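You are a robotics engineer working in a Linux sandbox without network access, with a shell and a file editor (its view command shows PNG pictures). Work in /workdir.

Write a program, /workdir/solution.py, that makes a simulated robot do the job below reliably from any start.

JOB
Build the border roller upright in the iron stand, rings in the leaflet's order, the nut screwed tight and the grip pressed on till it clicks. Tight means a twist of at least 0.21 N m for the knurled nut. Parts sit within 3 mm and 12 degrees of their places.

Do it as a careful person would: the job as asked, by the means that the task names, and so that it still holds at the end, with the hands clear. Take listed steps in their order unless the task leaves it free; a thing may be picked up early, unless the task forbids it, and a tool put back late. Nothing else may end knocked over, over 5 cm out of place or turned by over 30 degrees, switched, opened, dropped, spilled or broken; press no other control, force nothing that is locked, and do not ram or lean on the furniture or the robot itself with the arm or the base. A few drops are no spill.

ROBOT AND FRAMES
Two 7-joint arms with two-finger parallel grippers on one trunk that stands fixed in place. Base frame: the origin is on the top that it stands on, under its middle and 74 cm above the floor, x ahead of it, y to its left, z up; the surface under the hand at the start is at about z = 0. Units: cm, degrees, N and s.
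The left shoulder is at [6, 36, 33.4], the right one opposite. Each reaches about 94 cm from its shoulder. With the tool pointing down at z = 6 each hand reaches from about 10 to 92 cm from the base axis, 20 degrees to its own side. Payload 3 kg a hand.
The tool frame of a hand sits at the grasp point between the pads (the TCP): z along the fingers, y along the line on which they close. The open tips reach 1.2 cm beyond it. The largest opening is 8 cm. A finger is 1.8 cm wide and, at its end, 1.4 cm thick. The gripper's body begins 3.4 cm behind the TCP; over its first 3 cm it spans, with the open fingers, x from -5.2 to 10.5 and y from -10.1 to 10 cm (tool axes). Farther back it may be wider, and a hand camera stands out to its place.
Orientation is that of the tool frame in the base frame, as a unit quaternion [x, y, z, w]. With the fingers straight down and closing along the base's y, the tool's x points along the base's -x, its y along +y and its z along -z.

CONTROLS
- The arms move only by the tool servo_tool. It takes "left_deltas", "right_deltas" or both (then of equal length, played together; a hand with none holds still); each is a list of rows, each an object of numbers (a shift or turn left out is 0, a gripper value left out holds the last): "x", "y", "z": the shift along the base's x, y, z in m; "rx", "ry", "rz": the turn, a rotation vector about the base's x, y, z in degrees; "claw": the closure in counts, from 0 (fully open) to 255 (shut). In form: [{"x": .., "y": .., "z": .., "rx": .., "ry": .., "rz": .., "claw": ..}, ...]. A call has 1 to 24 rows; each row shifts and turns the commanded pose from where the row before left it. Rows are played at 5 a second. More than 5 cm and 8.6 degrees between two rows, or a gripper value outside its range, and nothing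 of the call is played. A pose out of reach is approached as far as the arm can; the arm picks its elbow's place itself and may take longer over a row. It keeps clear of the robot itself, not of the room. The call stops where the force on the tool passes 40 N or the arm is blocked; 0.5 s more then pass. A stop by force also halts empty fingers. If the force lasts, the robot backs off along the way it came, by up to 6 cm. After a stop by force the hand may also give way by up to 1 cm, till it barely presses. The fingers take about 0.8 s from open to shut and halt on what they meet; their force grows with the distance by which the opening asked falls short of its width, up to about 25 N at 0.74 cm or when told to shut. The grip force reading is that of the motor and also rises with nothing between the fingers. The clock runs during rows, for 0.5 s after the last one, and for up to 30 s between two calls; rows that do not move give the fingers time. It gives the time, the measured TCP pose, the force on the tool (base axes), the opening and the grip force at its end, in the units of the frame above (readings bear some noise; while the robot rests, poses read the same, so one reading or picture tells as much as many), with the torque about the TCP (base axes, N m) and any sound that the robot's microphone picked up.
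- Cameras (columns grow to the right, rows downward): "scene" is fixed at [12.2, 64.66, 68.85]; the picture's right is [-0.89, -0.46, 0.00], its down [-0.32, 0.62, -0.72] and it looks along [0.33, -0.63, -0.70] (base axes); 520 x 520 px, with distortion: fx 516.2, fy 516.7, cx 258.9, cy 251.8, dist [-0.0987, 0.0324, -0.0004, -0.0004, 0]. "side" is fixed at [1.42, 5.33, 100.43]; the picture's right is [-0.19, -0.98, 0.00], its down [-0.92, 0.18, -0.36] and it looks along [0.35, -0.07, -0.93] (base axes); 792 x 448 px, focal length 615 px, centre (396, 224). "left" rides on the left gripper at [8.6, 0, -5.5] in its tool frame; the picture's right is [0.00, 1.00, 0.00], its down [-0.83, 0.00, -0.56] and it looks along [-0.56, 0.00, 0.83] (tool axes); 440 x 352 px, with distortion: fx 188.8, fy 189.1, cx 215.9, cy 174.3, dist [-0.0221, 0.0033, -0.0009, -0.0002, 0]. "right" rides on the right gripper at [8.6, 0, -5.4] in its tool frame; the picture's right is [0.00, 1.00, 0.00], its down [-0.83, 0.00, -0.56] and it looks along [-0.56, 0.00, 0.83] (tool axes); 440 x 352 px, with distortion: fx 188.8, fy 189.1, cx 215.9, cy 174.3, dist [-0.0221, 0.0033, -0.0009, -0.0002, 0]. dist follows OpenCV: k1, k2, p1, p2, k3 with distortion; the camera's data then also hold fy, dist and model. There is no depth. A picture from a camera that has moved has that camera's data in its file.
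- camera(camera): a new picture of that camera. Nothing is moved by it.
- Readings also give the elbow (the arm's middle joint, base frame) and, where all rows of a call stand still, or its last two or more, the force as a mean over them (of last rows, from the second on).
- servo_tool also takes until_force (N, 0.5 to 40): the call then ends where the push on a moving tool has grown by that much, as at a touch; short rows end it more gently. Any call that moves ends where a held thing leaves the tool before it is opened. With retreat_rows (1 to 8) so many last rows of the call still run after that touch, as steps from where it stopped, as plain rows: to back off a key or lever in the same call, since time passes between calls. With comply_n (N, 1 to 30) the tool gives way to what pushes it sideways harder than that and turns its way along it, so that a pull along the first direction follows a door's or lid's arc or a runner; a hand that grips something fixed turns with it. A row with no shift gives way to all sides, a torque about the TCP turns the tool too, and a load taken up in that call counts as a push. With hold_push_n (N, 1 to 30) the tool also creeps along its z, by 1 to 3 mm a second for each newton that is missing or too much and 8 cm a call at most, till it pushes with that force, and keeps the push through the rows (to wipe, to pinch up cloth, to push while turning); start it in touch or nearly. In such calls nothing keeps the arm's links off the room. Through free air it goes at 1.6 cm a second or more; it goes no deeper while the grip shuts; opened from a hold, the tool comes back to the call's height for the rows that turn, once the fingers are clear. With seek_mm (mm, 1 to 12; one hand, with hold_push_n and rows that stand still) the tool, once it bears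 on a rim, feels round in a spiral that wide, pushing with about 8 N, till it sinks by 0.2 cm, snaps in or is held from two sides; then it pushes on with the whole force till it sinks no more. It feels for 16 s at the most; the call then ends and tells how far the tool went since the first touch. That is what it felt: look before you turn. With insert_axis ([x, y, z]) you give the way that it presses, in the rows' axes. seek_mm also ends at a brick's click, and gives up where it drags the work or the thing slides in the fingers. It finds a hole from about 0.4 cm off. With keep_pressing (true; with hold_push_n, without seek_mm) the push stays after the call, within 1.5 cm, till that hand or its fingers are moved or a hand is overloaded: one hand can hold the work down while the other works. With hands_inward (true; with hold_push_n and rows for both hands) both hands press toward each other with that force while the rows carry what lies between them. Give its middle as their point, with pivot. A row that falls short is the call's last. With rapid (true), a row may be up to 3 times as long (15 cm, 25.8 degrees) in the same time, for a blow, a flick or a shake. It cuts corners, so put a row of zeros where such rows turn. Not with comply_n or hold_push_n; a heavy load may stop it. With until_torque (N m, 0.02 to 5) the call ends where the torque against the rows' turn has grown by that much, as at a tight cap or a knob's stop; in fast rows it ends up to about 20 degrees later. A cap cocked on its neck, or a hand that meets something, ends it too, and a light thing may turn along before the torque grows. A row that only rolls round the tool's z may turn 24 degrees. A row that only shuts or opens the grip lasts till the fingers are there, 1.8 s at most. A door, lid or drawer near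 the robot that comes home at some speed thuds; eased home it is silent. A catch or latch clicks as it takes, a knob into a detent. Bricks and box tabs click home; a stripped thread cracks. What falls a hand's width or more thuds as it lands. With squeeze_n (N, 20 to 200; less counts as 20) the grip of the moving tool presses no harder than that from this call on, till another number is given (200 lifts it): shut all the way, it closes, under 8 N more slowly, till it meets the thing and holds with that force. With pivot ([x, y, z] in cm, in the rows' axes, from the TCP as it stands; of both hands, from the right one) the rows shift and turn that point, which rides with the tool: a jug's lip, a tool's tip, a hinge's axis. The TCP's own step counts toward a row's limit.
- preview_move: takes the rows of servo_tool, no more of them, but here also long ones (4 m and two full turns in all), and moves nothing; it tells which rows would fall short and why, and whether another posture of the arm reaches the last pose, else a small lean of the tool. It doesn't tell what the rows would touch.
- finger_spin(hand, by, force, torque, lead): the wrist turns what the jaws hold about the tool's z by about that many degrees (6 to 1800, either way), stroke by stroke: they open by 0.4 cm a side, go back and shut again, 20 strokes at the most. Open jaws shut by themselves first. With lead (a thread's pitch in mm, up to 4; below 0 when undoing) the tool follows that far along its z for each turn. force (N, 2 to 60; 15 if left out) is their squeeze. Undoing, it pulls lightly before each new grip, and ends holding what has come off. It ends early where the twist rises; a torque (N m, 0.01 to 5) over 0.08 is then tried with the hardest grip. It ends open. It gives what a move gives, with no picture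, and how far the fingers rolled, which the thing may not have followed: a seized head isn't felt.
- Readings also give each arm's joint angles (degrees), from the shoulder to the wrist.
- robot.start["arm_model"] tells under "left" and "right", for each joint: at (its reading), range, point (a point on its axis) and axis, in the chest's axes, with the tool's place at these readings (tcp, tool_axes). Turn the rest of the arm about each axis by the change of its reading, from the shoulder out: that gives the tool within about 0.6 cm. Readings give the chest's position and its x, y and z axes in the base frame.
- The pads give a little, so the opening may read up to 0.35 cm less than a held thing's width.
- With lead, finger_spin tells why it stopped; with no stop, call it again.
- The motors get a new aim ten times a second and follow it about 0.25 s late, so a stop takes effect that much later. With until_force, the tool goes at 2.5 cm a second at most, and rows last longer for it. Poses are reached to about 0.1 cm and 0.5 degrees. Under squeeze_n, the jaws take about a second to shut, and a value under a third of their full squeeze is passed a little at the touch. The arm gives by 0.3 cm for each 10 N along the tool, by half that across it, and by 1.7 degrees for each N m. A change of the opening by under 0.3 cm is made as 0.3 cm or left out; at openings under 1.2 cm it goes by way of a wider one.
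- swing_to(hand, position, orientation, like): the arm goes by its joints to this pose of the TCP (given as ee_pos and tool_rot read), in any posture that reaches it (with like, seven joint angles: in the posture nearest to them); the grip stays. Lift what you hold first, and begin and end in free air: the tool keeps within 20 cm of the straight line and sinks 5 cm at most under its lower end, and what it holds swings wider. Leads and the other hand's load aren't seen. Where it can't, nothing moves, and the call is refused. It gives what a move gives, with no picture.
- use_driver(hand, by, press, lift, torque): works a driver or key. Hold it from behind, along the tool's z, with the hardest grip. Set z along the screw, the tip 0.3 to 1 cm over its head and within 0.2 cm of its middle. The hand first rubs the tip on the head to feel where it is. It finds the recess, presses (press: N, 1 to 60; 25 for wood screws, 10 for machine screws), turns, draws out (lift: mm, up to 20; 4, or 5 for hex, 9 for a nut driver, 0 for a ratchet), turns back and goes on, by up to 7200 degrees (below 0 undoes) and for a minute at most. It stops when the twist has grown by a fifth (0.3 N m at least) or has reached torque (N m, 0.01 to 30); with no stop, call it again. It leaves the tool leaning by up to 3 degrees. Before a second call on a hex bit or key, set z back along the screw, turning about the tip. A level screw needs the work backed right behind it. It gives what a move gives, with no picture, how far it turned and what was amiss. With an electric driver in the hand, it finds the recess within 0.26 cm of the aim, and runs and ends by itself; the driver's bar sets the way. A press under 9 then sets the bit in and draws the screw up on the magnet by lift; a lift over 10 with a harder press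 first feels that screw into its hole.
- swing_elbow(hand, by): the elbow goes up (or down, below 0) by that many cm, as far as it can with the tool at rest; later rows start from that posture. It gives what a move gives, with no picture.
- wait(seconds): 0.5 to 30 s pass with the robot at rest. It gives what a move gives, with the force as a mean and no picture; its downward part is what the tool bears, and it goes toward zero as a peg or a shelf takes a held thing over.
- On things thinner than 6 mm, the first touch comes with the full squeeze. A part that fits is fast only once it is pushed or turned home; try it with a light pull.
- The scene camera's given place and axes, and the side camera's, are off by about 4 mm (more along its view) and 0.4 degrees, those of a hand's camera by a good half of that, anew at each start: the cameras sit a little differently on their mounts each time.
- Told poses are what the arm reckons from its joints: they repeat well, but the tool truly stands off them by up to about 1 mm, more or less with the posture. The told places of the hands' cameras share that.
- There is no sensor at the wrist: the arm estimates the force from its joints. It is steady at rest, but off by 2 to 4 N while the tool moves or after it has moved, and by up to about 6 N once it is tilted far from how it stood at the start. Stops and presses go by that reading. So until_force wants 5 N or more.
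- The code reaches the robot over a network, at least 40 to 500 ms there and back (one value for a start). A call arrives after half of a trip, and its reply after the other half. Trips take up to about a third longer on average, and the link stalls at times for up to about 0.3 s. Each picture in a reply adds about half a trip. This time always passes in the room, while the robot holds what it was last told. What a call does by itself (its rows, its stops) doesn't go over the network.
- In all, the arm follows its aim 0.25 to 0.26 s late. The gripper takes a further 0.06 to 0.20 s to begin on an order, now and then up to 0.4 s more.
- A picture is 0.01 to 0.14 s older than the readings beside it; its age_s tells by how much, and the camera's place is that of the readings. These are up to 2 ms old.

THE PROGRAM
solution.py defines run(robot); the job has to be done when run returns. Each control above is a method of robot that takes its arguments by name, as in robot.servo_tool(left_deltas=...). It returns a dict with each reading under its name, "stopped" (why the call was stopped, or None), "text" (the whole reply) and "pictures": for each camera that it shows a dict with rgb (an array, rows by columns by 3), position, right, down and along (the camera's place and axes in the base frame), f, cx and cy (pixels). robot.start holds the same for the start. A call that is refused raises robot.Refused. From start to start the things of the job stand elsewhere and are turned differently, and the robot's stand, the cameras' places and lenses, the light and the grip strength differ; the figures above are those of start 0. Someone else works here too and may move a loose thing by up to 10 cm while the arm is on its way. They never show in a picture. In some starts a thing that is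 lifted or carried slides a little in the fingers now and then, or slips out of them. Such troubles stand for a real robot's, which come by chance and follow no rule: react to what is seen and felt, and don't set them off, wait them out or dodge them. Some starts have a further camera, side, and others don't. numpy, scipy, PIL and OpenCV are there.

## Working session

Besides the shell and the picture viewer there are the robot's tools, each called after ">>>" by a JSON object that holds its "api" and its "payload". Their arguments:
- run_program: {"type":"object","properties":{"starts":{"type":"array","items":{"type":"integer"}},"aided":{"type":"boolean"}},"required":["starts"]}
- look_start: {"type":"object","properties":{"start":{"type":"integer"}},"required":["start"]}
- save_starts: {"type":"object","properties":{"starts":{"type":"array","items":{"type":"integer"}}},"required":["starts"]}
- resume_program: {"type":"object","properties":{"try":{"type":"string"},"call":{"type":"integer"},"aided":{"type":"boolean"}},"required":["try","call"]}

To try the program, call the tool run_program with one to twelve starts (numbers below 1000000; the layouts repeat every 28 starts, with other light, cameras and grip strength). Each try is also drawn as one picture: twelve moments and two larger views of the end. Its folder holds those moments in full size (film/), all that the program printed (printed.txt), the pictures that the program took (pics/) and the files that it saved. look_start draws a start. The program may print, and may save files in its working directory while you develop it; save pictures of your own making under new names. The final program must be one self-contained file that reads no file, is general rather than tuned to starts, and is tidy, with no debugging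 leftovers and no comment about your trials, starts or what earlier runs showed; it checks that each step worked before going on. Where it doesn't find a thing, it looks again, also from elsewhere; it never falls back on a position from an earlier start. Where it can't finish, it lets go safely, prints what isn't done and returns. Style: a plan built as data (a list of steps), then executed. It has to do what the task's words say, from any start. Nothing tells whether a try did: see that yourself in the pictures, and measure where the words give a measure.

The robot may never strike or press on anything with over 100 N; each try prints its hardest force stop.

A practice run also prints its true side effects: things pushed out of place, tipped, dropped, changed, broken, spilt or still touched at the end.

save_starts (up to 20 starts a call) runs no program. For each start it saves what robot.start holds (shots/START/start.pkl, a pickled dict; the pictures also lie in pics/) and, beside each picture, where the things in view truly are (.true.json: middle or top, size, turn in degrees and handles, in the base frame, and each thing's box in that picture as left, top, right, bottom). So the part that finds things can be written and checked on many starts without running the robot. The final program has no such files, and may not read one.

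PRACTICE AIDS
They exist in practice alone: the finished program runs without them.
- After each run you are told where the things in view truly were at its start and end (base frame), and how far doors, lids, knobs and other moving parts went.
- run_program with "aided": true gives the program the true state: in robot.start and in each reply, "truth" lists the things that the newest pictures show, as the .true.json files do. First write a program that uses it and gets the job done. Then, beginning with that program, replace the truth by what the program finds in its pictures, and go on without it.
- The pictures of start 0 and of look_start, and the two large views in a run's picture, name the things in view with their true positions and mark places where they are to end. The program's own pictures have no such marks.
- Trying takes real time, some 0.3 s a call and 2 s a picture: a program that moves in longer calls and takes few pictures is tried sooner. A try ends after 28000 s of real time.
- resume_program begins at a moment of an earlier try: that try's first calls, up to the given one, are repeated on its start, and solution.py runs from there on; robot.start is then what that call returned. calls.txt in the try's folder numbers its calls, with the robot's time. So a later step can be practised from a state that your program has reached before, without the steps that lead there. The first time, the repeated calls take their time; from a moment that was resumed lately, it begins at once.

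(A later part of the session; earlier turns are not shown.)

```bash
cd /workdir && ls && wc -l src/* && cat src/10_base.py
```

```text
build.sh
dev.py
e1.py
e10.py
e11.py
e12.py
e2.py
e3.py
e4.py
e5.py
e6.py
e7.py
e8.py
e9.py
exp_prev.py
geo.py
lay.py
mont.py
pics
runs
shots
show.py
solution.py
src
start0
t_a.py
t_calls.py
t_hand.py
t_near.py
t_plan.py
t_short.py
t_survey.py
tmp
xlib.py
  195 src/10_base.py
  351 src/20_motion.py
  195 src/30_sight.py
  258 src/35_find.py
  687 src/40_job.py
   91 src/dev_rec.py
 1777 total
"""Builds the border roller in its iron stand.

Lengths are in cm, angles in degrees and forces in N, all in the base frame unless a name says otherwise.
The file has four layers: the parts' shapes, motion, sight, and the steps of the job with the plan that lists them.
"""
from collections import Counter
from contextlib import suppress
from dataclasses import dataclass, field, replace
from itertools import permutations

import cv2
import numpy as np
from scipy import ndimage
from scipy.spatial.transform import Rotation

HANDS = ("left", "right")
OTHER = {"left": "right", "right": "left"}
SIDE = {"left": 1.0, "right": -1.0}
X, Y, Z = np.eye(3)


class Failed(Exception):
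    """A step, or one attempt at it, did not work."""


# ---------------------------------------------------------------- shapes

@dataclass(frozen=True)
class Solid:
    """A piece of a part along the part's z, round or square. size and bore are radii or half sides."""
    low: float
    high: float
    size: float
    top_size: float = None
    square: bool = False
    bore: float = 0.0
    square_bore: bool = False
    stretch: float = 1.0
    creased: bool = True

    def size_at(self, z):
        top_size = self.size if self.top_size is None else self.top_size
        return self.size + (top_size - self.size) * (z - self.low) / (self.high - self.low)

    def holds(self, points, skin=0.02):
        x, y, z = np.moveaxis(points, -1, 0)
        ways = {False: np.hypot(x, y), True: np.maximum(np.abs(x), np.abs(y) / self.stretch)}
        inside = (z > self.low - skin) & (z < self.high - skin) & (ways[self.square] < self.size_at(z) - skin)
        return inside & (ways[self.square_bore] > self.bore + skin) if self.bore else inside

    def edges(self, eye, fineness):
        """Pairs of points and tangents along the rims, and along the corners or the outline seen from the eye."""
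        spacing = fineness * np.linalg.norm(eye - Z * (self.low + self.high) / 2)

        def line(start, end):
            count = max(int(np.linalg.norm(end - start) / spacing), 1)
            return start + np.outer((np.arange(count) + 0.5) / count, end - start), np.tile(unit(end - start), (count, 1))

        def corners(size, z):
            return [np.array([x * size, y * size * self.stretch, z]) for x, y in ((1, 1), (-1, 1), (-1, -1), (1, -1))]

        def rim(size, z, square):
            if square:
                ends = corners(size, z)
                return [line(ends[i - 1], ends[i]) for i in range(4)]
            angles = np.linspace(0, 2 * np.pi, max(int(2 * np.pi * size / spacing), 8), endpoint=False)
            outward = np.c_[np.cos(angles), np.sin(angles), 0 * angles]
            return [(size * outward + z * Z, np.cross(Z, outward))]

        ends = [(self.size_at(z), z) for z in (self.low, self.high)]
        found = [edge for size, z in ends for edge in rim(size, z, self.square) if self.creased]
        found += [edge for _, z in ends if self.bore for edge in rim(self.bore, z, self.square_bore)]
        if self.square:
            return found + [line(*pair) for pair in zip(corners(*ends[0]), corners(*ends[1]))]
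        grazing = self.size_at(eye[2]) / max(np.hypot(eye[0], eye[1]), 1e-6)
        for side in (-1, 1) if abs(grazing) < 1 else ():
            outward = turn(Z * (heading(eye) + side * np.degrees(np.arccos(grazing)))) @ X
            found.append(line(*(size * outward + z * Z for size, z in ends)))
        return found

    def raised(self, by):
        return replace(self, low=self.low + by, high=self.high + by)


BOARD_TOP, BOARD_LENGTH, BOARD_DEPTH = 0.6, 88.0, 30.0
LEAFLET_WIDTH, LEAFLET_HEIGHT, LEAFLET_LEAN, LEAFLET_LEDGE = 42.0, 29.7, 30.0, 0.8
PLATE_HALF, PLATE_TOP, BOSS_TOP = 5.5, 1.0, 3.8
COLLAR_TOP, SHAFT_END, SPINDLE_LENGTH, GRIP_LENGTH = 7.6, 17.9, 21.0, 5.6

SHAPES = {
    "board": (Solid(-BOARD_TOP, 0, BOARD_DEPTH / 2, square=True, stretch=BOARD_LENGTH / BOARD_DEPTH),),
    "leaflet": (Solid(-0.05, 0, LEAFLET_WIDTH / 2, square=True, stretch=LEAFLET_HEIGHT / LEAFLET_WIDTH),),
    "stand": (Solid(0, PLATE_TOP, PLATE_HALF, square=True),
              Solid(PLATE_TOP, BOSS_TOP, 2.5, square=True, bore=1.025, square_bore=True)),
    "spindle": (Solid(0, 2.9, 1.0, square=True), Solid(2.9, 7.0, 1.23), Solid(7.0, COLLAR_TOP, 1.43),
                Solid(COLLAR_TOP, SHAFT_END, 0.6, square=True), Solid(SHAFT_END, 18.4, 0.6, 0.3, square=True, creased=False),
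                Solid(18.4, SPINDLE_LENGTH, 0.37)),
    "ring": (Solid(0, 1.2, 2.3, bore=0.61, square_bore=True),),
    "flange": (Solid(0, 0.8, 2.18, bore=0.87),),
    "spacer": (Solid(0, 0.8, 1.79, bore=0.87),),
    "nut": (Solid(0, 1.0, 1.5, bore=0.41),),
    "grip": (Solid(0, 1.9, 0.995, bore=0.41), Solid(1.9, 2.6, 1.0, 1.31, creased=False), Solid(2.6, 4.65, 1.31, creased=False),
             Solid(4.65, 5.2, 1.31, 1.08, creased=False), Solid(5.2, 5.55, 1.08, 0.75, creased=False),
             Solid(5.55, GRIP_LENGTH, 0.75, 0.7)),
}
DISCS = ("ring", "flange", "spacer", "nut")

FINGER_REACH, FINGER_HALF, PALM_DEPTH = 1.2, 0.9, 3.4
CAMERA_PLACE, CAMERA_PITCH = np.array([8.6, 0.0, -5.45]), 34.3


# ---------------------------------------------------------------- poses

def unit(vector):
    vector = np.asarray(vector, float)
    return vector / np.maximum(np.linalg.norm(vector, axis=-1, keepdims=True), 1e-9)


def turn(vector):
    """Rotation matrices for rotation vectors in degrees, in any leading shape."""
    vector = np.asarray(vector, float)
    return Rotation.from_rotvec(vector.reshape(-1, 3), degrees=True).as_matrix().reshape(vector.shape + (3,))


def turn_vector(matrix):
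    return Rotation.from_matrix(matrix).as_rotvec(degrees=True)


def angle_between(a, b):
    return np.degrees(np.arctan2(np.linalg.norm(np.cross(a, b)), np.dot(a, b)))


def align(a, b):
    """The smallest rotation that takes direction a to direction b."""
    return turn(unit(np.cross(a, b)) * angle_between(a, b))


def heading(vector):
    return np.degrees(np.arctan2(vector[1], vector[0]))


def wrap(angle, period=360.0):
    return (angle + period / 2) % period - period / 2


def tool_rotation(yaw=0.0, pitch=0.0):
    """At yaw 0 the camera is on the robot's side; pitch 0 points the fingers down, 90 level with the camera on top."""
    return turn(Z * yaw) @ turn(Y * pitch) @ np.diag([-1.0, 1.0, -1.0])


@dataclass(frozen=True)
class Pose:
    pos: np.ndarray
    rot: np.ndarray = field(default_factory=lambda: np.eye(3))

    def __matmul__(self, other):
        return Pose(self.pos + self.rot @ other.pos, self.rot @ other.rot)

    def inverse(self):
        return Pose(-self.rot.T @ self.pos, self.rot.T)

    def apply(self, points):
        return np.asarray(points, float) @ self.rot.T + self.pos

    def shifted(self, by):
        return Pose(self.pos + by, self.rot)

    def backed(self, distance):
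        """Drawn back along its own z."""
        return self.shifted(-distance * self.axis)

    @property
    def axis(self):
        return self.rot[:, 2]

    @property
    def yaw(self):
        return heading(self.rot[:, 0])

    @property
    def tilt(self):
        return angle_between(self.axis, Z)


def upright(pos, yaw=0.0):
    return Pose(np.array(pos, float), turn(Z * yaw))


def viewing(target, distance, yaw, pitch):
    """The tool pose at which the hand's camera has the target in the middle of its picture."""
    rot = tool_rotation(yaw, pitch)
    along = rot @ turn(-Y * CAMERA_PITCH) @ Z
    return Pose(target - distance * along - rot @ CAMERA_PLACE, rot)
```

```bash
cd /workdir && cat src/20_motion.py
```

```text
# ---------------------------------------------------------------- motion

class Arm:
    """Kinematics of one arm and a body of balls, for many postures at once."""

    def __init__(self, hand, start):
        model = start["arm_model"][hand]
        chest = Pose(np.array(start["chest position"], float), np.array(start["chest axes"], float).T)
        self.hand = hand
        self.points = chest.apply(model["point"])
        self.axes = unit(np.array(model["axis"]) @ chest.rot.T)
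        self.zero = np.array(model["at"], float)
        self.limits = np.array(model["range"], float)
        self.tool = Pose(chest.apply(model["tcp"]), chest.rot @ np.array(model["tool_axes"]).T)
        self.cross = np.cross(np.eye(3), self.axes[:, None])
        self.shoulder = self.points[0]
        balls = self._link_balls()
        self.links = np.array([link for link, _, _ in balls])
        self.balls = np.array([[*centre, radius] for _, centre, radius in balls])

    def _link_balls(self):
        """(joint that moves it, centre, radius); the left arm is the right one's mirror image."""
        mirror = -SIDE[self.hand]
        _, across, upper, hinge, fore, bend, down = self.axes * mirror
        shoulder, elbow, wrist = self.points[[0, 3, 4]]
        head = self.points[6] - 10.7 * down
        return ([(0, shoulder - 12 * Z, 6.5), (0, shoulder - 18 * Z, 6.5), (0, shoulder - 7 * Z - 3 * across, 6.5)]
                + [(0, shoulder + k * across, 6.0) for k in (-7.5, 0, 7.5)]
                + [(1, shoulder + k * upper, 6.5) for k in (11, 20)]
                + [(2, elbow + k * hinge, 6.0) for k in (-6, 0, 6)]
                + [(3, wrist - k * fore, 6.3) for k in (32, 27, 22)]
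                + [(4, wrist - k * fore + side * bend, radius)
                   for k, side, radius in ((18, 5, 5.0), (12, 8, 3.8), (6, 8.5, 4.0), (0, 7.5, 5.2))]
                + [(5, wrist + 2 * bend, 5.2), (5, wrist, 5.2), (5, (wrist + head) / 2 + 2 * down, 5.0)]
                + [(5, head + k * down, 5.0) for k in (-3.5, 2)])

    def hand_balls(self, opening):
        """Balls in the tool frame: the gripper's body and camera, and the fingers."""
        body = ([(0, y, -5.6, 2.2) for y in np.linspace(-8, 8, 7)] + [(0, y, -8.6, 3.0) for y in np.linspace(-7.3, 7.3, 5)]
                + [(x, side * 1.3, z, radius) for side in (-1, 1) for x, z, radius in ((-4.7, -4.9, 0.55), (-4.2, -8.8, 1.0), (9.6, -6.1, 0.9))]
                + [(-3.0, 0, -6.6, 2.2), (8.2, 0, -6.6, 2.0), (5.6, 0, -8.0, 1.6), (0, 0, -13.5, 4.8), (0, 6.5 * SIDE[self.hand], -12.4, 2.6)])
        fingers = [(0, side * (opening / 2 + out), z, radius)
                   for side in (-1, 1) for out, z, radius in ((0.7, 0.2, 1.05), (1.4, -1.9, 1.3))]
        return np.array(body, float), np.array(fingers, float)

    def chain(self, joints):
        """Rotation and shift of every link from where it stood at the start."""
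        angle = np.radians(joints - self.zero)[..., None, None]
        local = np.eye(3) + np.sin(angle) * self.cross + (1 - np.cos(angle)) * (self.cross @ self.cross)
        slide = self.points - (local @ self.points[..., None])[..., 0]
        rots, shifts = local.copy(), slide.copy()
        for i in range(1, 7):
            rots[..., i, :, :] = rots[..., i - 1, :, :] @ local[..., i, :, :]
            shifts[..., i, :] = shifts[..., i - 1, :] + (rots[..., i - 1, :, :] @ slide[..., i, :, None])[..., 0]
        return rots, shifts

    def link_balls(self, joints):
        rots, shifts = self.chain(joints)
        return (rots[..., self.links, :, :] @ self.balls[:, :3, None])[..., 0] + shifts[..., self.links, :]

    def follow(self, joints, places, rots):
        """Postures along paths (path, step, ...), as the servo takes them: by the least motion of the joints.

        Also gives how far each step is missed, in cm, with the joints kept a little short of their stops."""
        joints = np.broadcast_to(joints, (len(places), 7)).astype(float)
        low = np.minimum(self.limits[:, 0] + 2.5, joints)
        high = np.maximum(self.limits[:, 1] - 2.5, joints)
        postures, misses = [], []
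        for step in range(places.shape[1]):
            for last in (False, False, True):
                link_rot, link_shift = self.chain(joints)
                tcp = link_rot[:, 6] @ self.tool.pos + link_shift[:, 6]
                twist = rots[:, step] @ (link_rot[:, 6] @ self.tool.rot).transpose(0, 2, 1)
                spin = (twist[:, [2, 0, 1], [1, 2, 0]] - twist[:, [1, 2, 0], [2, 0, 1]]) / 2
                error = np.hstack([(places[:, step] - tcp) / 100, spin])
                if last:
                    break
                axes = (link_rot @ self.axes[..., None])[..., 0]
                levers = tcp[:, None] - (link_rot @ self.points[..., None])[..., 0] - link_shift
                jacobian = np.concatenate([np.cross(axes, levers) / 100, axes], axis=2)
                gram = jacobian.transpose(0, 2, 1) @ jacobian + 2e-5 * np.eye(6)
                change = np.degrees(jacobian @ np.linalg.solve(gram, error[..., None]))[..., 0]
                change /= np.maximum(1, np.abs(change).max(axis=1, keepdims=True) / 15)
                joints = np.clip(joints + change, low, high)
            postures.append(joints)
            misses.append(100 * np.linalg.norm(error[:, :3], axis=1) + 10 * (3 - np.einsum("nii->n", twist)).clip(0) ** 0.5)
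        return np.stack(postures, 1), np.stack(misses, 1)


class Room:
    """What the arms have to keep clear of. Things are upright cylinders: rows of x, y, radius, top."""

    def __init__(self, arms):
        self.frame = [(0, 0, 4.6, 9), (4.4, 0, 3.6, 11.7), (-1.5, 0, 3.0, 130)]
        self.frame += [(arm.shoulder[0] - 8, arm.shoulder[1], 10.5, 8) for arm in arms.values()]
        self.columns = [(*arm.shoulder[:2], 7.4, 14) for arm in arms.values()]
        self.things = lambda: []
        self.ground = lambda points: BOARD_TOP
        self.board = None
        self.leaflet = None

    @staticmethod
    def distance_to(cylinders, points):
        cylinders = np.array(cylinders, np.float32)
        points = points.astype(np.float32)[..., None, :]
        out = np.hypot(points[..., 0] - cylinders[:, 0], points[..., 1] - cylinders[:, 1]) - cylinders[:, 2]
        over = points[..., 2] - cylinders[:, 3]
        return (np.hypot(out.clip(0), over.clip(0)) + np.maximum(out, over).clip(None, 0)).min(axis=-1)

    def distance(self, points, things):
        """From each point to the nearest thing but the table and the arms' own columns."""
        near = self.distance_to(self.frame + things, points)
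        if self.leaflet is not None:
            across, up, front = np.moveaxis(self.leaflet.inverse().apply(points), -1, 0)
            outside = np.stack([front, np.abs(across) - LEAFLET_WIDTH / 2, up - LEAFLET_HEIGHT / 2])
            sheet = np.where(outside.max(axis=0) > 0, np.linalg.norm(outside.clip(0), axis=0), outside.max(axis=0))
            wall = 13 - (points - self.leaflet.pos) @ np.cross(Z, self.leaflet.rot[:, 0])
            near = np.minimum(near, np.minimum(sheet, wall))
        if self.board is not None:
            inside = BOARD_LENGTH / 2 + 6 - np.abs(points[..., 1] - self.board[1])
            near = np.minimum(near, np.maximum(inside, points[..., 2] - 9))
        return near


def sweep(start, goal, shares, extra_turns=0):
    """Rotations that lie the given shares of the way from start to goal, turning about the vertical and tipping evenly."""
    quat = Rotation.from_matrix(goal @ start.T).as_quat()
    yaw = wrap(2 * np.degrees(np.arctan2(quat[2], quat[3])))
    tip = turn_vector(turn(-Z * yaw) @ goal @ start.T)
    yaw -= 360 * np.sign(yaw) * extra_turns
    shares = np.asarray(shares, float)[..., None]
    return turn(Z * yaw * shares) @ turn(tip * shares) @ start


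def straight(start, goal, step=4.0, turn_step=8.0):
    """Places and rotations after each row of a straight move."""
    twist = turn_vector(goal.rot @ start.rot.T)
    count = int(np.ceil(max(np.linalg.norm(goal.pos - start.pos) / step, np.linalg.norm(twist) / turn_step, 1)))
    shares = np.arange(1, count + 1)[:, None] / count
    return start.pos + shares * (goal.pos - start.pos), turn(shares * twist) @ start.rot


class Body:
    """The robot: its readings, and moves that are checked against the room before they are made."""
    ROOMY, POSTURE_DOUBT, SELF_MARGIN = 4.0, 1.0, 3.05

    def __init__(self, robot):
        self.robot = robot
        self.state = dict(robot.start)
        self.arms = {hand: Arm(hand, robot.start) for hand in HANDS}
        self.room = Room(self.arms)
        self.load = {hand: np.zeros((0, 4)) for hand in HANDS}
        self.random = np.random.default_rng(0)
        self.sounds = []

    def call(self, control, **arguments):
        try:
            reply = getattr(self.robot, control)(**arguments)
        except self.robot.Refused as refusal:
            raise Failed(f"{control} was refused: {refusal}") from refusal
        self.state.update(reply)
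        self.sounds += [line for line in reply["text"].splitlines() if line.startswith("heard")]
        return reply

    def pose(self, hand):
        return Pose(np.array(self.state[hand + "_ee_pos"], float), Rotation.from_quat(self.state[hand + "_tool_rot"]).as_matrix())

    def joints(self, hand):
        return np.array(self.state[hand + "_joint angles"], float)

    def opening(self, hand):
        return self.state[hand + "_width"]

    def park_pose(self, hand):
        return Pose(np.array([40.0, 46.0 * SIDE[hand], 36.0]), tool_rotation())

    def parked_joints(self, hand):
        return np.array([-16.2, -36.2, 0.0, 148.7, 0.0, 67.5, -16.2])

    # ---- looking ahead

    def all_balls(self, hand, joints, pose):
        arm = self.arms[hand]
        carried = np.vstack([*arm.hand_balls(8.0), self.load[hand]])
        return np.vstack([arm.link_balls(joints), pose.apply(carried[:, :3])]), np.r_[arm.balls[:, 3], carried[:, 3]]

    def clearance(self, hand, postures, places, rots, opening, load=None, things=None, other_parked=False):
        """The room that the arm has at each step: the least gap to anything else, with the fingers' gaps counted three times.

        The servo stops a margin short of the robot itself, so that is where the room ends."""
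        arm, other = self.arms[hand], OTHER[hand]
        things = self.room.things() if things is None else things
        body, fingers = arm.hand_balls(opening)
        carried = np.vstack([body, fingers, self.load[hand] if load is None else load])
        links = arm.link_balls(postures)
        moving, inner = arm.links >= 3, arm.links <= 1
        centres = np.concatenate([links[..., moving, :], places[..., None, :] + carried[:, :3] @ rots.swapaxes(-1, -2)], axis=-2)
        radii = np.r_[arm.balls[moving, 3], carried[:, 3]]
        linked, fine = np.arange(len(radii)) < moving.sum(), np.arange(len(radii)) >= moving.sum() + len(body)
        gaps = (self.room.distance(centres, things) - radii) * np.where(fine, 3, 1) - self.POSTURE_DOUBT * linked
        gaps = np.minimum(gaps, np.where(fine, np.inf, centres[..., 2] - radii - self.room.ground(centres) + 0.6))
        foreign = (self.all_balls(other, self.parked_joints(other), self.park_pose(other)) if other_parked
                   else self.all_balls(other, self.joints(other), self.pose(other)))
        outer = np.r_[arm.links[moving] >= 5, np.ones(len(carried), bool)]
        radii = np.where(fine, radii.clip(None, 1.3) - 1, radii)
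        own = np.minimum.reduce([(Room.distance_to(self.room.columns, centres) - radii).min(axis=-1), ball_gap(centres, radii, *foreign),
                                 ball_gap(centres[..., outer, :], radii[outer], links[..., inner, :], arm.balls[inner, 3])])
        return np.minimum(gaps.min(axis=-1), 0.7 + 4 * (own - self.SELF_MARGIN))

    def check_links(self, hand, places, rots):
        """Refuses a move on which the forearm or the wrist, from the posture they have now, would meet something."""
        arm, joints = self.arms[hand], self.joints(hand)
        postures = np.vstack([joints, arm.follow(joints, places[None], rots[None])[0][0]])
        moving = arm.links >= 3
        gaps = (self.room.distance(arm.link_balls(postures)[:, moving], self.room.things()) - arm.balls[moving, 3]).min(axis=1)
        if gaps.min() < min(0.5, gaps[0] - 0.3):
            raise Failed(f"the {hand} arm would come too near something")

    def rate(self, hand, sequences, opening, **surroundings):
        """The least clearance on each sequence of poses, reached from the parked posture; below 0 where it can't be."""
        arm, origin = self.arms[hand], self.park_pose(hand)
        best = np.full(len(sequences), -9.0)
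        lead = np.linspace(0, 1, 19)[1:]
        for extra_turns in (0, 1):
            chosen = [i for i, poses in enumerate(sequences) if best[i] <= -9 and
                      (not extra_turns or np.linalg.norm(turn_vector(poses[0].rot @ origin.rot.T)) > 100)]
            if not chosen:
                break
            places = np.array([np.vstack([origin.pos + lead[:, None] ** [1, 1, 2] * (sequences[i][0].pos - origin.pos)]
                                         + [pose.pos for pose in sequences[i]]) for i in chosen])
            rots = np.array([np.concatenate([sweep(origin.rot, sequences[i][0].rot, lead, extra_turns),
                                             [pose.rot for pose in sequences[i]]]) for i in chosen])
            postures, misses = arm.follow(self.parked_joints(hand), places, rots)
            tail = slice(len(lead), None)
            gaps = self.clearance(hand, postures[:, tail], places[:, tail], rots[:, tail], opening, other_parked=True, **surroundings)
            spare = np.minimum(postures - arm.limits[:, 0], arm.limits[:, 1] - postures)[:, tail].min(axis=-1)
            gaps = np.minimum(gaps, (spare - 2.5) / 1.5).min(axis=1)
            best[chosen] = np.where(misses[:, tail].max(axis=1) < 0.4, gaps.clip(-8), -9)
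        return best

    def route(self, hand, goal, count=48):
        """The best of many three-legged ways to the goal, as places and rotations; None if none is free."""
        arm, start = self.arms[hand], self.pose(hand)
        ends = np.array([start.pos, goal.pos])
        corners = np.repeat(ends[None], count, axis=0)
        heights = self.random.uniform(ends[:, 2].min(), max(42.0, ends[:, 2].max() + 4), (count, 1))
        corners[..., 2] = np.maximum(corners[..., 2], heights)
        outward = unit((ends - arm.shoulder) * [1, 1, 0])
        reach = np.linalg.norm((ends - arm.shoulder)[:, :2], axis=1)
        drift = outward * (48 - reach)[:, None] * self.random.uniform(0, 1.1, (count, 2, 1))
        drift += self.random.normal(0, 7, (count, 2, 3)) * [1, 1, 0.3]
        corners += drift * self.random.choice([0, 0.3, 1], (count, 2, 1))
        turned = np.sort(self.random.choice([0, 0, 0.25, 0.75, 1, 1], (count, 2)), axis=1)
        turned[::2] = 0, 1
        corners[0], turned[0] = ends[0] + np.outer([0.25, 0.75], ends[1] - ends[0]), (0.25, 0.75)
        knots, marks = [0, 9, 31, 40], np.arange(1, 41)
        blend = np.array([np.interp(marks, knots, row) for row in np.eye(4)]).T
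        places = blend @ np.concatenate([np.broadcast_to(ends[0], (count, 1, 3)), corners, np.broadcast_to(ends[1], (count, 1, 3))], 1)
        shares = np.c_[np.zeros(count), turned, np.ones(count)] @ blend.T
        rots = sweep(start.rot, goal.rot, shares)
        if np.linalg.norm(turn_vector(goal.rot @ start.rot.T)) > 70:
            places, rots = np.vstack([places, places]), np.vstack([rots, sweep(start.rot, goal.rot, shares, 1)])
        postures, misses = arm.follow(self.joints(hand), places, rots)
        reached = misses.max(axis=1) < 0.6
        if not reached.any():
            return None
        postures, places, rots = postures[reached], places[reached], rots[reached]
        opening = self.opening(hand)
        gaps = self.clearance(hand, postures, places, rots, opening)
        here = self.clearance(hand, self.joints(hand), start.pos, start.rot, opening)
        cost = (((self.ROOMY - gaps).clip(0) ** 2).sum(axis=1) + np.linalg.norm(np.diff(places, axis=1), axis=2).sum(axis=1) / 8
                + np.abs(np.diff(postures, axis=1)).sum(axis=(1, 2)) / 80 + np.abs(postures[:, -1, [2, 6]]).sum(axis=1) / 60)
        cost[gaps.min(axis=1) < min(0.5, here - 0.3)] = np.inf
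        best = cost.argmin()
        return (places[best], rots[best]) if np.isfinite(cost[best]) else None

    # ---- moving

    def play(self, hand, places, rots, rest=1, **options):
        """Takes the tool through the poses. Gives why it was stopped, or None."""
        self.check_links(hand, places, rots)
        start = self.pose(hand)
        shifts = np.diff(np.vstack([start.pos, places]), axis=0) / 100
        twists = turn_vector(rots @ np.concatenate([[start.rot], rots[:-1]]).transpose(0, 2, 1))
        rows = [dict(zip(("x", "y", "z", "rx", "ry", "rz"), map(float, row))) for row in np.hstack([shifts, twists])]
        rows += [{"x": 0.0}] * rest
        for first in range(0, len(rows), 24):
            reply = self.call("servo_tool", **{hand + "_deltas": rows[first:first + 24]}, **options)
            if reply["stopped"]:
                return reply["stopped"]
        return None

    def line(self, hand, *goals, step=3.0):
        """Goes straight from goal to goal, through free air."""
        legs = [straight(start, goal, step) for start, goal in zip((self.pose(hand), *goals), goals)]
        stop = self.play(hand, *(np.vstack(both) for both in zip(*legs)), rest=2)
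        if stop or np.linalg.norm(self.pose(hand).pos - goals[-1].pos) > 1.0:
            raise Failed(f"the {hand} hand fell short on its way ({stop})")

    def feel(self, hand, goal, step=0.3, force=6.0):
        """Goes slowly toward the goal and stops at a touch. Gives the way that is left."""
        self.play(hand, *straight(self.pose(hand), goal, step), until_force=force)
        return np.linalg.norm(goal.pos - self.pose(hand).pos)

    def press_down(self, hand, force, rows=5, **options):
        self.call("servo_tool", **{hand + "_deltas": [{"x": 0.0}] * rows}, hold_push_n=force, insert_axis=[0, 0, -1], **options)

    def settle(self, hand, goal, within=0.06):
        """Works off what friction leaves of a move through free air."""
        for _ in range(4):
            pose = self.pose(hand)
            if np.linalg.norm(goal.pos - pose.pos) < within and np.linalg.norm(turn_vector(goal.rot @ pose.rot.T)) < 0.4:
                return
            self.play(hand, *straight(pose, Pose((pose.pos + 2 * goal.pos) / 3, sweep(pose.rot, goal.rot, 2 / 3))), rest=0)

    def travel(self, hand, goal, by_way_of_parking=True):
        """Goes to the goal on a free way, with the other arm parked."""
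        if by_way_of_parking:
            self.park(OTHER[hand])
        way = self.route(hand, goal) or self.route(hand, goal, 240)
        if way is None and by_way_of_parking:
            self.park(hand)
            return self.travel(hand, goal, False)
        if way is None:
            raise Failed(f"no free way for the {hand} hand")
        poses, kept = [Pose(*pair) for pair in zip(*way)], [self.pose(hand)]
        for pose, following in zip(poses, poses[1:]):
            if len(straight(kept[-1], following)[0]) > 1:
                kept.append(pose)
        self.line(hand, *kept[1:], goal, step=4.0)

    def park(self, hand):
        goal = self.park_pose(hand)
        if np.linalg.norm(self.pose(hand).pos - goal.pos) > 1 or np.linalg.norm(turn_vector(goal.rot @ self.pose(hand).rot.T)) > 5:
            self.travel(hand, goal, False)
        if np.abs(self.joints(hand) - self.parked_joints(hand)).max() > 10:
            self.call("swing_to", hand=hand, position=goal.pos.tolist(), like=self.parked_joints(hand).tolist(),
                      orientation=Rotation.from_matrix(goal.rot).as_quat().tolist())

    def set_opening(self, hand, opening):
        claw = int(round(np.clip(255 * (1 - opening / 8), 0, 255)))
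        self.call("servo_tool", **{hand + "_deltas": [{"claw": claw}, {"x": 0.0}]})
        return self.opening(hand)


def ball_gap(centres, radii, other_centres, other_radii):
    squares = ((centres ** 2).sum(axis=-1)[..., None] + (other_centres ** 2).sum(axis=-1)[..., None, :]
               - 2 * centres @ other_centres.swapaxes(-1, -2))
    return (np.sqrt(squares.clip(0)) - radii[:, None] - other_radii).min(axis=(-1, -2))
```

```bash
cd /workdir && cat src/30_sight.py
```

```text
# ---------------------------------------------------------------- sight

def sample(image, pixels):
    """The image at pixel places of any leading shape."""
    flat = pixels.reshape(-1, 2).astype(np.float32)
    rows = np.resize(flat, (len(flat) // 1000 + 1, 1000, 2))
    values = cv2.remap(image, rows, None, cv2.INTER_LINEAR, borderMode=cv2.BORDER_REPLICATE)
    return values.reshape(rows.shape[0] * 1000, -1)[:len(flat)].reshape(pixels.shape[:-1] + image.shape[2:])


def edge_tensor(rgb, zoom=1):
    """Products xx, xy, yy of the colour gradient per pixel, relative to the brightness round about."""
    red, green, blue = np.moveaxis(cv2.GaussianBlur(rgb.astype(np.float32), (0, 0), 0.7), -1, 0)
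    grey = (red + green + blue) / 3
    layers = cv2.resize(np.dstack([grey, red - green, green - blue]), None, fx=zoom, fy=zoom, interpolation=cv2.INTER_CUBIC)
    level = cv2.resize(cv2.GaussianBlur(grey, (0, 0), 8) + 30, None, fx=zoom, fy=zoom)
    dx, dy = (cv2.Sobel(layers, cv2.CV_32F, *order, scale=zoom / 8) for order in ((1, 0), (0, 1)))
    return np.dstack([(dx * dx).sum(axis=2), (dx * dy).sum(axis=2), (dy * dy).sum(axis=2)]) / level[..., None] ** 2


def edge_strength(tensor, normal):
    """The gradient across an edge with that normal, less the gradient along it."""
    xx, xy, yy = np.moveaxis(tensor, -1, 0)
    across = (xx * normal[..., 0] ** 2 + 2 * xy * normal[..., 0] * normal[..., 1] + yy * normal[..., 1] ** 2).clip(0)
    return (np.sqrt(across) - np.sqrt((xx + yy - across).clip(0))).clip(0)


def credit(strength):
    return strength / (strength + 0.025)


class View:
    """A picture with its camera. mount corrects the camera's told place; what the gripper hides is masked."""
    ZOOM = 2

    def __init__(self, picture, mount, tool, opening, white=np.ones(3)):
        left, _, right = np.linalg.svd(np.array([picture[axis] for axis in ("right", "down", "along")], float).T)
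        self.told = Pose(np.array(picture["position"], float), left @ right)
        self.camera = self.told @ mount
        self.rgb = np.ascontiguousarray(picture["rgb"])
        self.focal = np.array([picture["f"], picture.get("fy", picture["f"])], float)
        self.centre = np.array([picture["cx"], picture["cy"]], float) - 0.5
        self.distortion = picture.get("dist", [0.0] * 5)
        self.tensor = edge_tensor(self.rgb, self.ZOOM)
        self.tool, self.white = tool, white
        self.free = np.pad(np.ones(np.array(self.rgb.shape[:2]) - 6, np.uint8), 3)
        for corners in gripper_outline(opening):
            self.cover(tool.apply(corners))

    def cover(self, corners):
        """Masks what a convex thing with these corners hides."""
        cv2.fillConvexPoly(self.free, cv2.convexHull(self.project(corners).round().astype(np.int32)), 0)

    def project(self, points):
        local = (points - self.camera.pos) @ self.camera.rot
        x, y = np.moveaxis((local[..., :2] / local[..., 2:].clip(0.01)).clip(-2, 2), -1, 0)
        k1, k2, p1, p2, k3 = self.distortion
        square = x * x + y * y
        gain = 1 + square * (k1 + square * (k2 + square * k3))
        bent = [x * gain + 2 * p1 * x * y + p2 * (square + 2 * x * x), y * gain + p1 * (square + 2 * y * y) + 2 * p2 * x * y]
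        return np.stack(bent, -1) * self.focal + self.centre

    def shows(self, pixels):
        return sample(self.free, pixels) > 0

    def trace(self, points, tangents):
        """Where edge samples lie in the picture, and their normals there."""
        pixels = self.project(points)
        return pixels, unit(self.project(points + 0.05 * tangents) - pixels)[..., ::-1] * [1, -1]

    def strength(self, pixels, normals):
        return edge_strength(sample(self.tensor, (pixels + 0.5) * self.ZOOM - 0.5), normals)

    def colours(self, points):
        pixels = self.project(points)
        return sample(self.rgb, pixels)[self.shows(pixels)].astype(float)

    def flatten(self, points):
        """The picture laid over a grid of points, and where it has something to show."""
        pixels = self.project(points)
        return sample(self.rgb, pixels), self.shows(pixels)

    def edges(self, shape, pose):
        """Points and tangents, in the shape's frame, of the edges that this camera would see."""
        eye = pose.inverse().apply(self.camera.pos)
        points, tangents = visible_edges(shape, eye, 2.5 / self.focal[0])
        seen = self.shows(self.project(pose.apply(points)))
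        return points[seen], tangents[seen]


def gripper_outline(opening):
    """Corners of convex pieces, in the tool frame, that cover the gripper as its own camera sees it."""
    def slab(z, depth, inner, outer):
        return [(x, y, z) for x in (-depth, depth) for y in (inner, outer)]
    pieces = [slab(-3.6, 3.0, -9, 9) + slab(-6.0, 3.0, -9, 9)]
    for side in (-1, 1):
        tip, neck, root = (slab(z, depth, side * (opening / 2 + inner), side * (opening / 2 + outer))
                           for z, depth, inner, outer in ((1.3, 1.0, -0.1, 1.5), (-0.9, 1.1, -0.1, 2.1), (-3.6, 1.3, 0.9, 3.9)))
        pieces += [tip + neck, neck + root]
    return pieces


def visible_edges(shape, eye, fineness):
    """Samples along the creases and outlines of a shape that an eye, given in the shape's frame, can see."""
    points, tangents = (np.vstack(both) for both in zip(*(edge for solid in shape for edge in solid.edges(eye, fineness))))
    rays = points[:, None] + unit(eye - points)[:, None] * np.geomspace(0.06, 16, 36)[:, None]
    hidden = np.zeros(len(points), bool)
    for solid in shape:
        hidden |= solid.holds(rays).any(axis=1)
    return points[~hidden], tangents[~hidden]


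def agreement(shape, poses, views, reference=None):
    """For each pose, how well the shape's edges lie on edges in the views: 0 to 1."""
    reference = reference or poses[len(poses) // 2]
    places, rots = np.array([pose.pos for pose in poses]), np.array([pose.rot.T for pose in poses])
    total, count = np.zeros(len(poses)), 0
    for view in views:
        points, tangents = view.edges(shape, reference)
        if len(points):
            pixels, normals = view.trace(points @ rots + places[:, None], tangents @ rots)
            total += np.where(view.shows(pixels), credit(view.strength(pixels, normals)), 0.1).sum(axis=1)
            count += len(points)
    return total / max(count, 20)


def edge_offsets(view, points, tangents, reach):
    """For each edge sample: its normal, the way in pixels to the likeliest edge nearby, and the trust in it."""
    pixels, normals = view.trace(points, tangents)
    steps = np.arange(-reach - 0.5, reach + 0.51, 0.5)
    profile = view.strength(pixels[:, None] + steps[:, None] * normals[:, None], normals[:, None])
    before, here, after = profile[:, :-2], profile[:, 1:-1], profile[:, 2:]
    merit = np.where((here > before) & (here >= after), credit(here / 2) * np.exp(-(steps[1:-1] / reach) ** 2), 0)
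    pick = np.arange(len(points)), merit.argmax(axis=1)
    fraction = (after - before)[pick] / (2 * (2 * here - before - after)[pick] + 1e-9)
    trust = np.where(merit[pick] > 0, credit(here[pick]) ** 2, 0)
    return normals, steps[1:-1][pick[1]] + 0.5 * fraction.clip(-0.5, 0.5), trust


def fit(shape, guess, views, shift, twist, axes=np.eye(3), reach=5.0, mount_slack=None, girth=0.0):
    """The pose near the guess that lays the shape's edges on those in the views.

    shift and twist tell how far the guess may be off along and about the axes. With mount_slack (cm, degrees)
    the views' common camera mount is fitted too, and the views are corrected. Light and blur make things look
    a little stouter or slimmer, so the shape's girth is fitted as well, lest that pass for nearness."""
    slack = np.r_[np.broadcast_to(shift, 3), np.broadcast_to(twist, 3), np.repeat(mount_slack or (0, 0), 3), girth] + 1e-6
    change, pose, cameras = np.zeros(13), guess, [view.camera for view in views]
    for window in np.geomspace(reach, 1.5, 7):
        rows, misses, weights = [np.zeros((0, 13))], [], []
        for view in views:
            points, tangents = view.edges(shape, pose)
            if len(points) < 5:
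                continue
            outward = (points * [1, 1, 0]) @ pose.rot.T
            points = pose.apply(points) + change[12] * outward
            normals, offsets, trust = edge_offsets(view, points, tangents @ pose.rot.T, window)
            local = (points - view.camera.pos) @ view.camera.rot
            pull = np.c_[normals, -(normals * local[:, :2]).sum(axis=1) / local[:, 2]] * view.focal[0] / local[:, 2:]
            push = pull @ view.camera.rot.T
            rows.append(np.hstack([push @ axes, np.radians(np.cross(points - pose.pos, push)) @ axes,
                                   -pull, -np.radians(np.cross(local, pull)), (push * outward).sum(axis=1, keepdims=True)]))
            misses.append(offsets)
            weights.append(trust * 4 / max(1, len(points) / 40))
        if not misses:
            break
        rows, misses, weights, step = np.vstack(rows), np.hstack(misses), np.hstack(weights), np.zeros(13)
        for _ in range(4):
            weighted = rows.T * weights / (1 + ((misses - rows @ step) / (0.35 * window)) ** 2)
            step = np.linalg.solve(weighted @ rows + np.diag(slack ** -2), weighted @ misses - change / slack ** 2)
        change += step
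        pose = Pose(guess.pos + axes @ change[:3], turn(axes @ change[3:6]) @ guess.rot)
        for view, camera in zip(views, cameras):
            view.camera = camera @ Pose(change[6:9], turn(change[9:12]))
    return pose


def grid(*ranges):
    """All combinations of the ranges' values, one to a row."""
    return np.stack(np.meshgrid(*ranges, indexing="ij"), -1).reshape(-1, len(ranges))


def span(half, step):
    return step * np.arange(-round(half / step), round(half / step) + 1)


def best_of(shape, guess, views, shifts=(np.zeros(3),), twists=(np.zeros(3),)):
    """The guess, shifted and turned by whichever of the given amounts agrees best with the views."""
    found = []
    for rot in turn(twists) @ guess.rot:
        poses = [Pose(guess.pos + shift, rot) for shift in shifts]
        scores = agreement(shape, poses, views, Pose(guess.pos, rot))
        found.append((scores.max(), poses[scores.argmax()]))
    return max(found, key=lambda entry: entry[0])[1]
```

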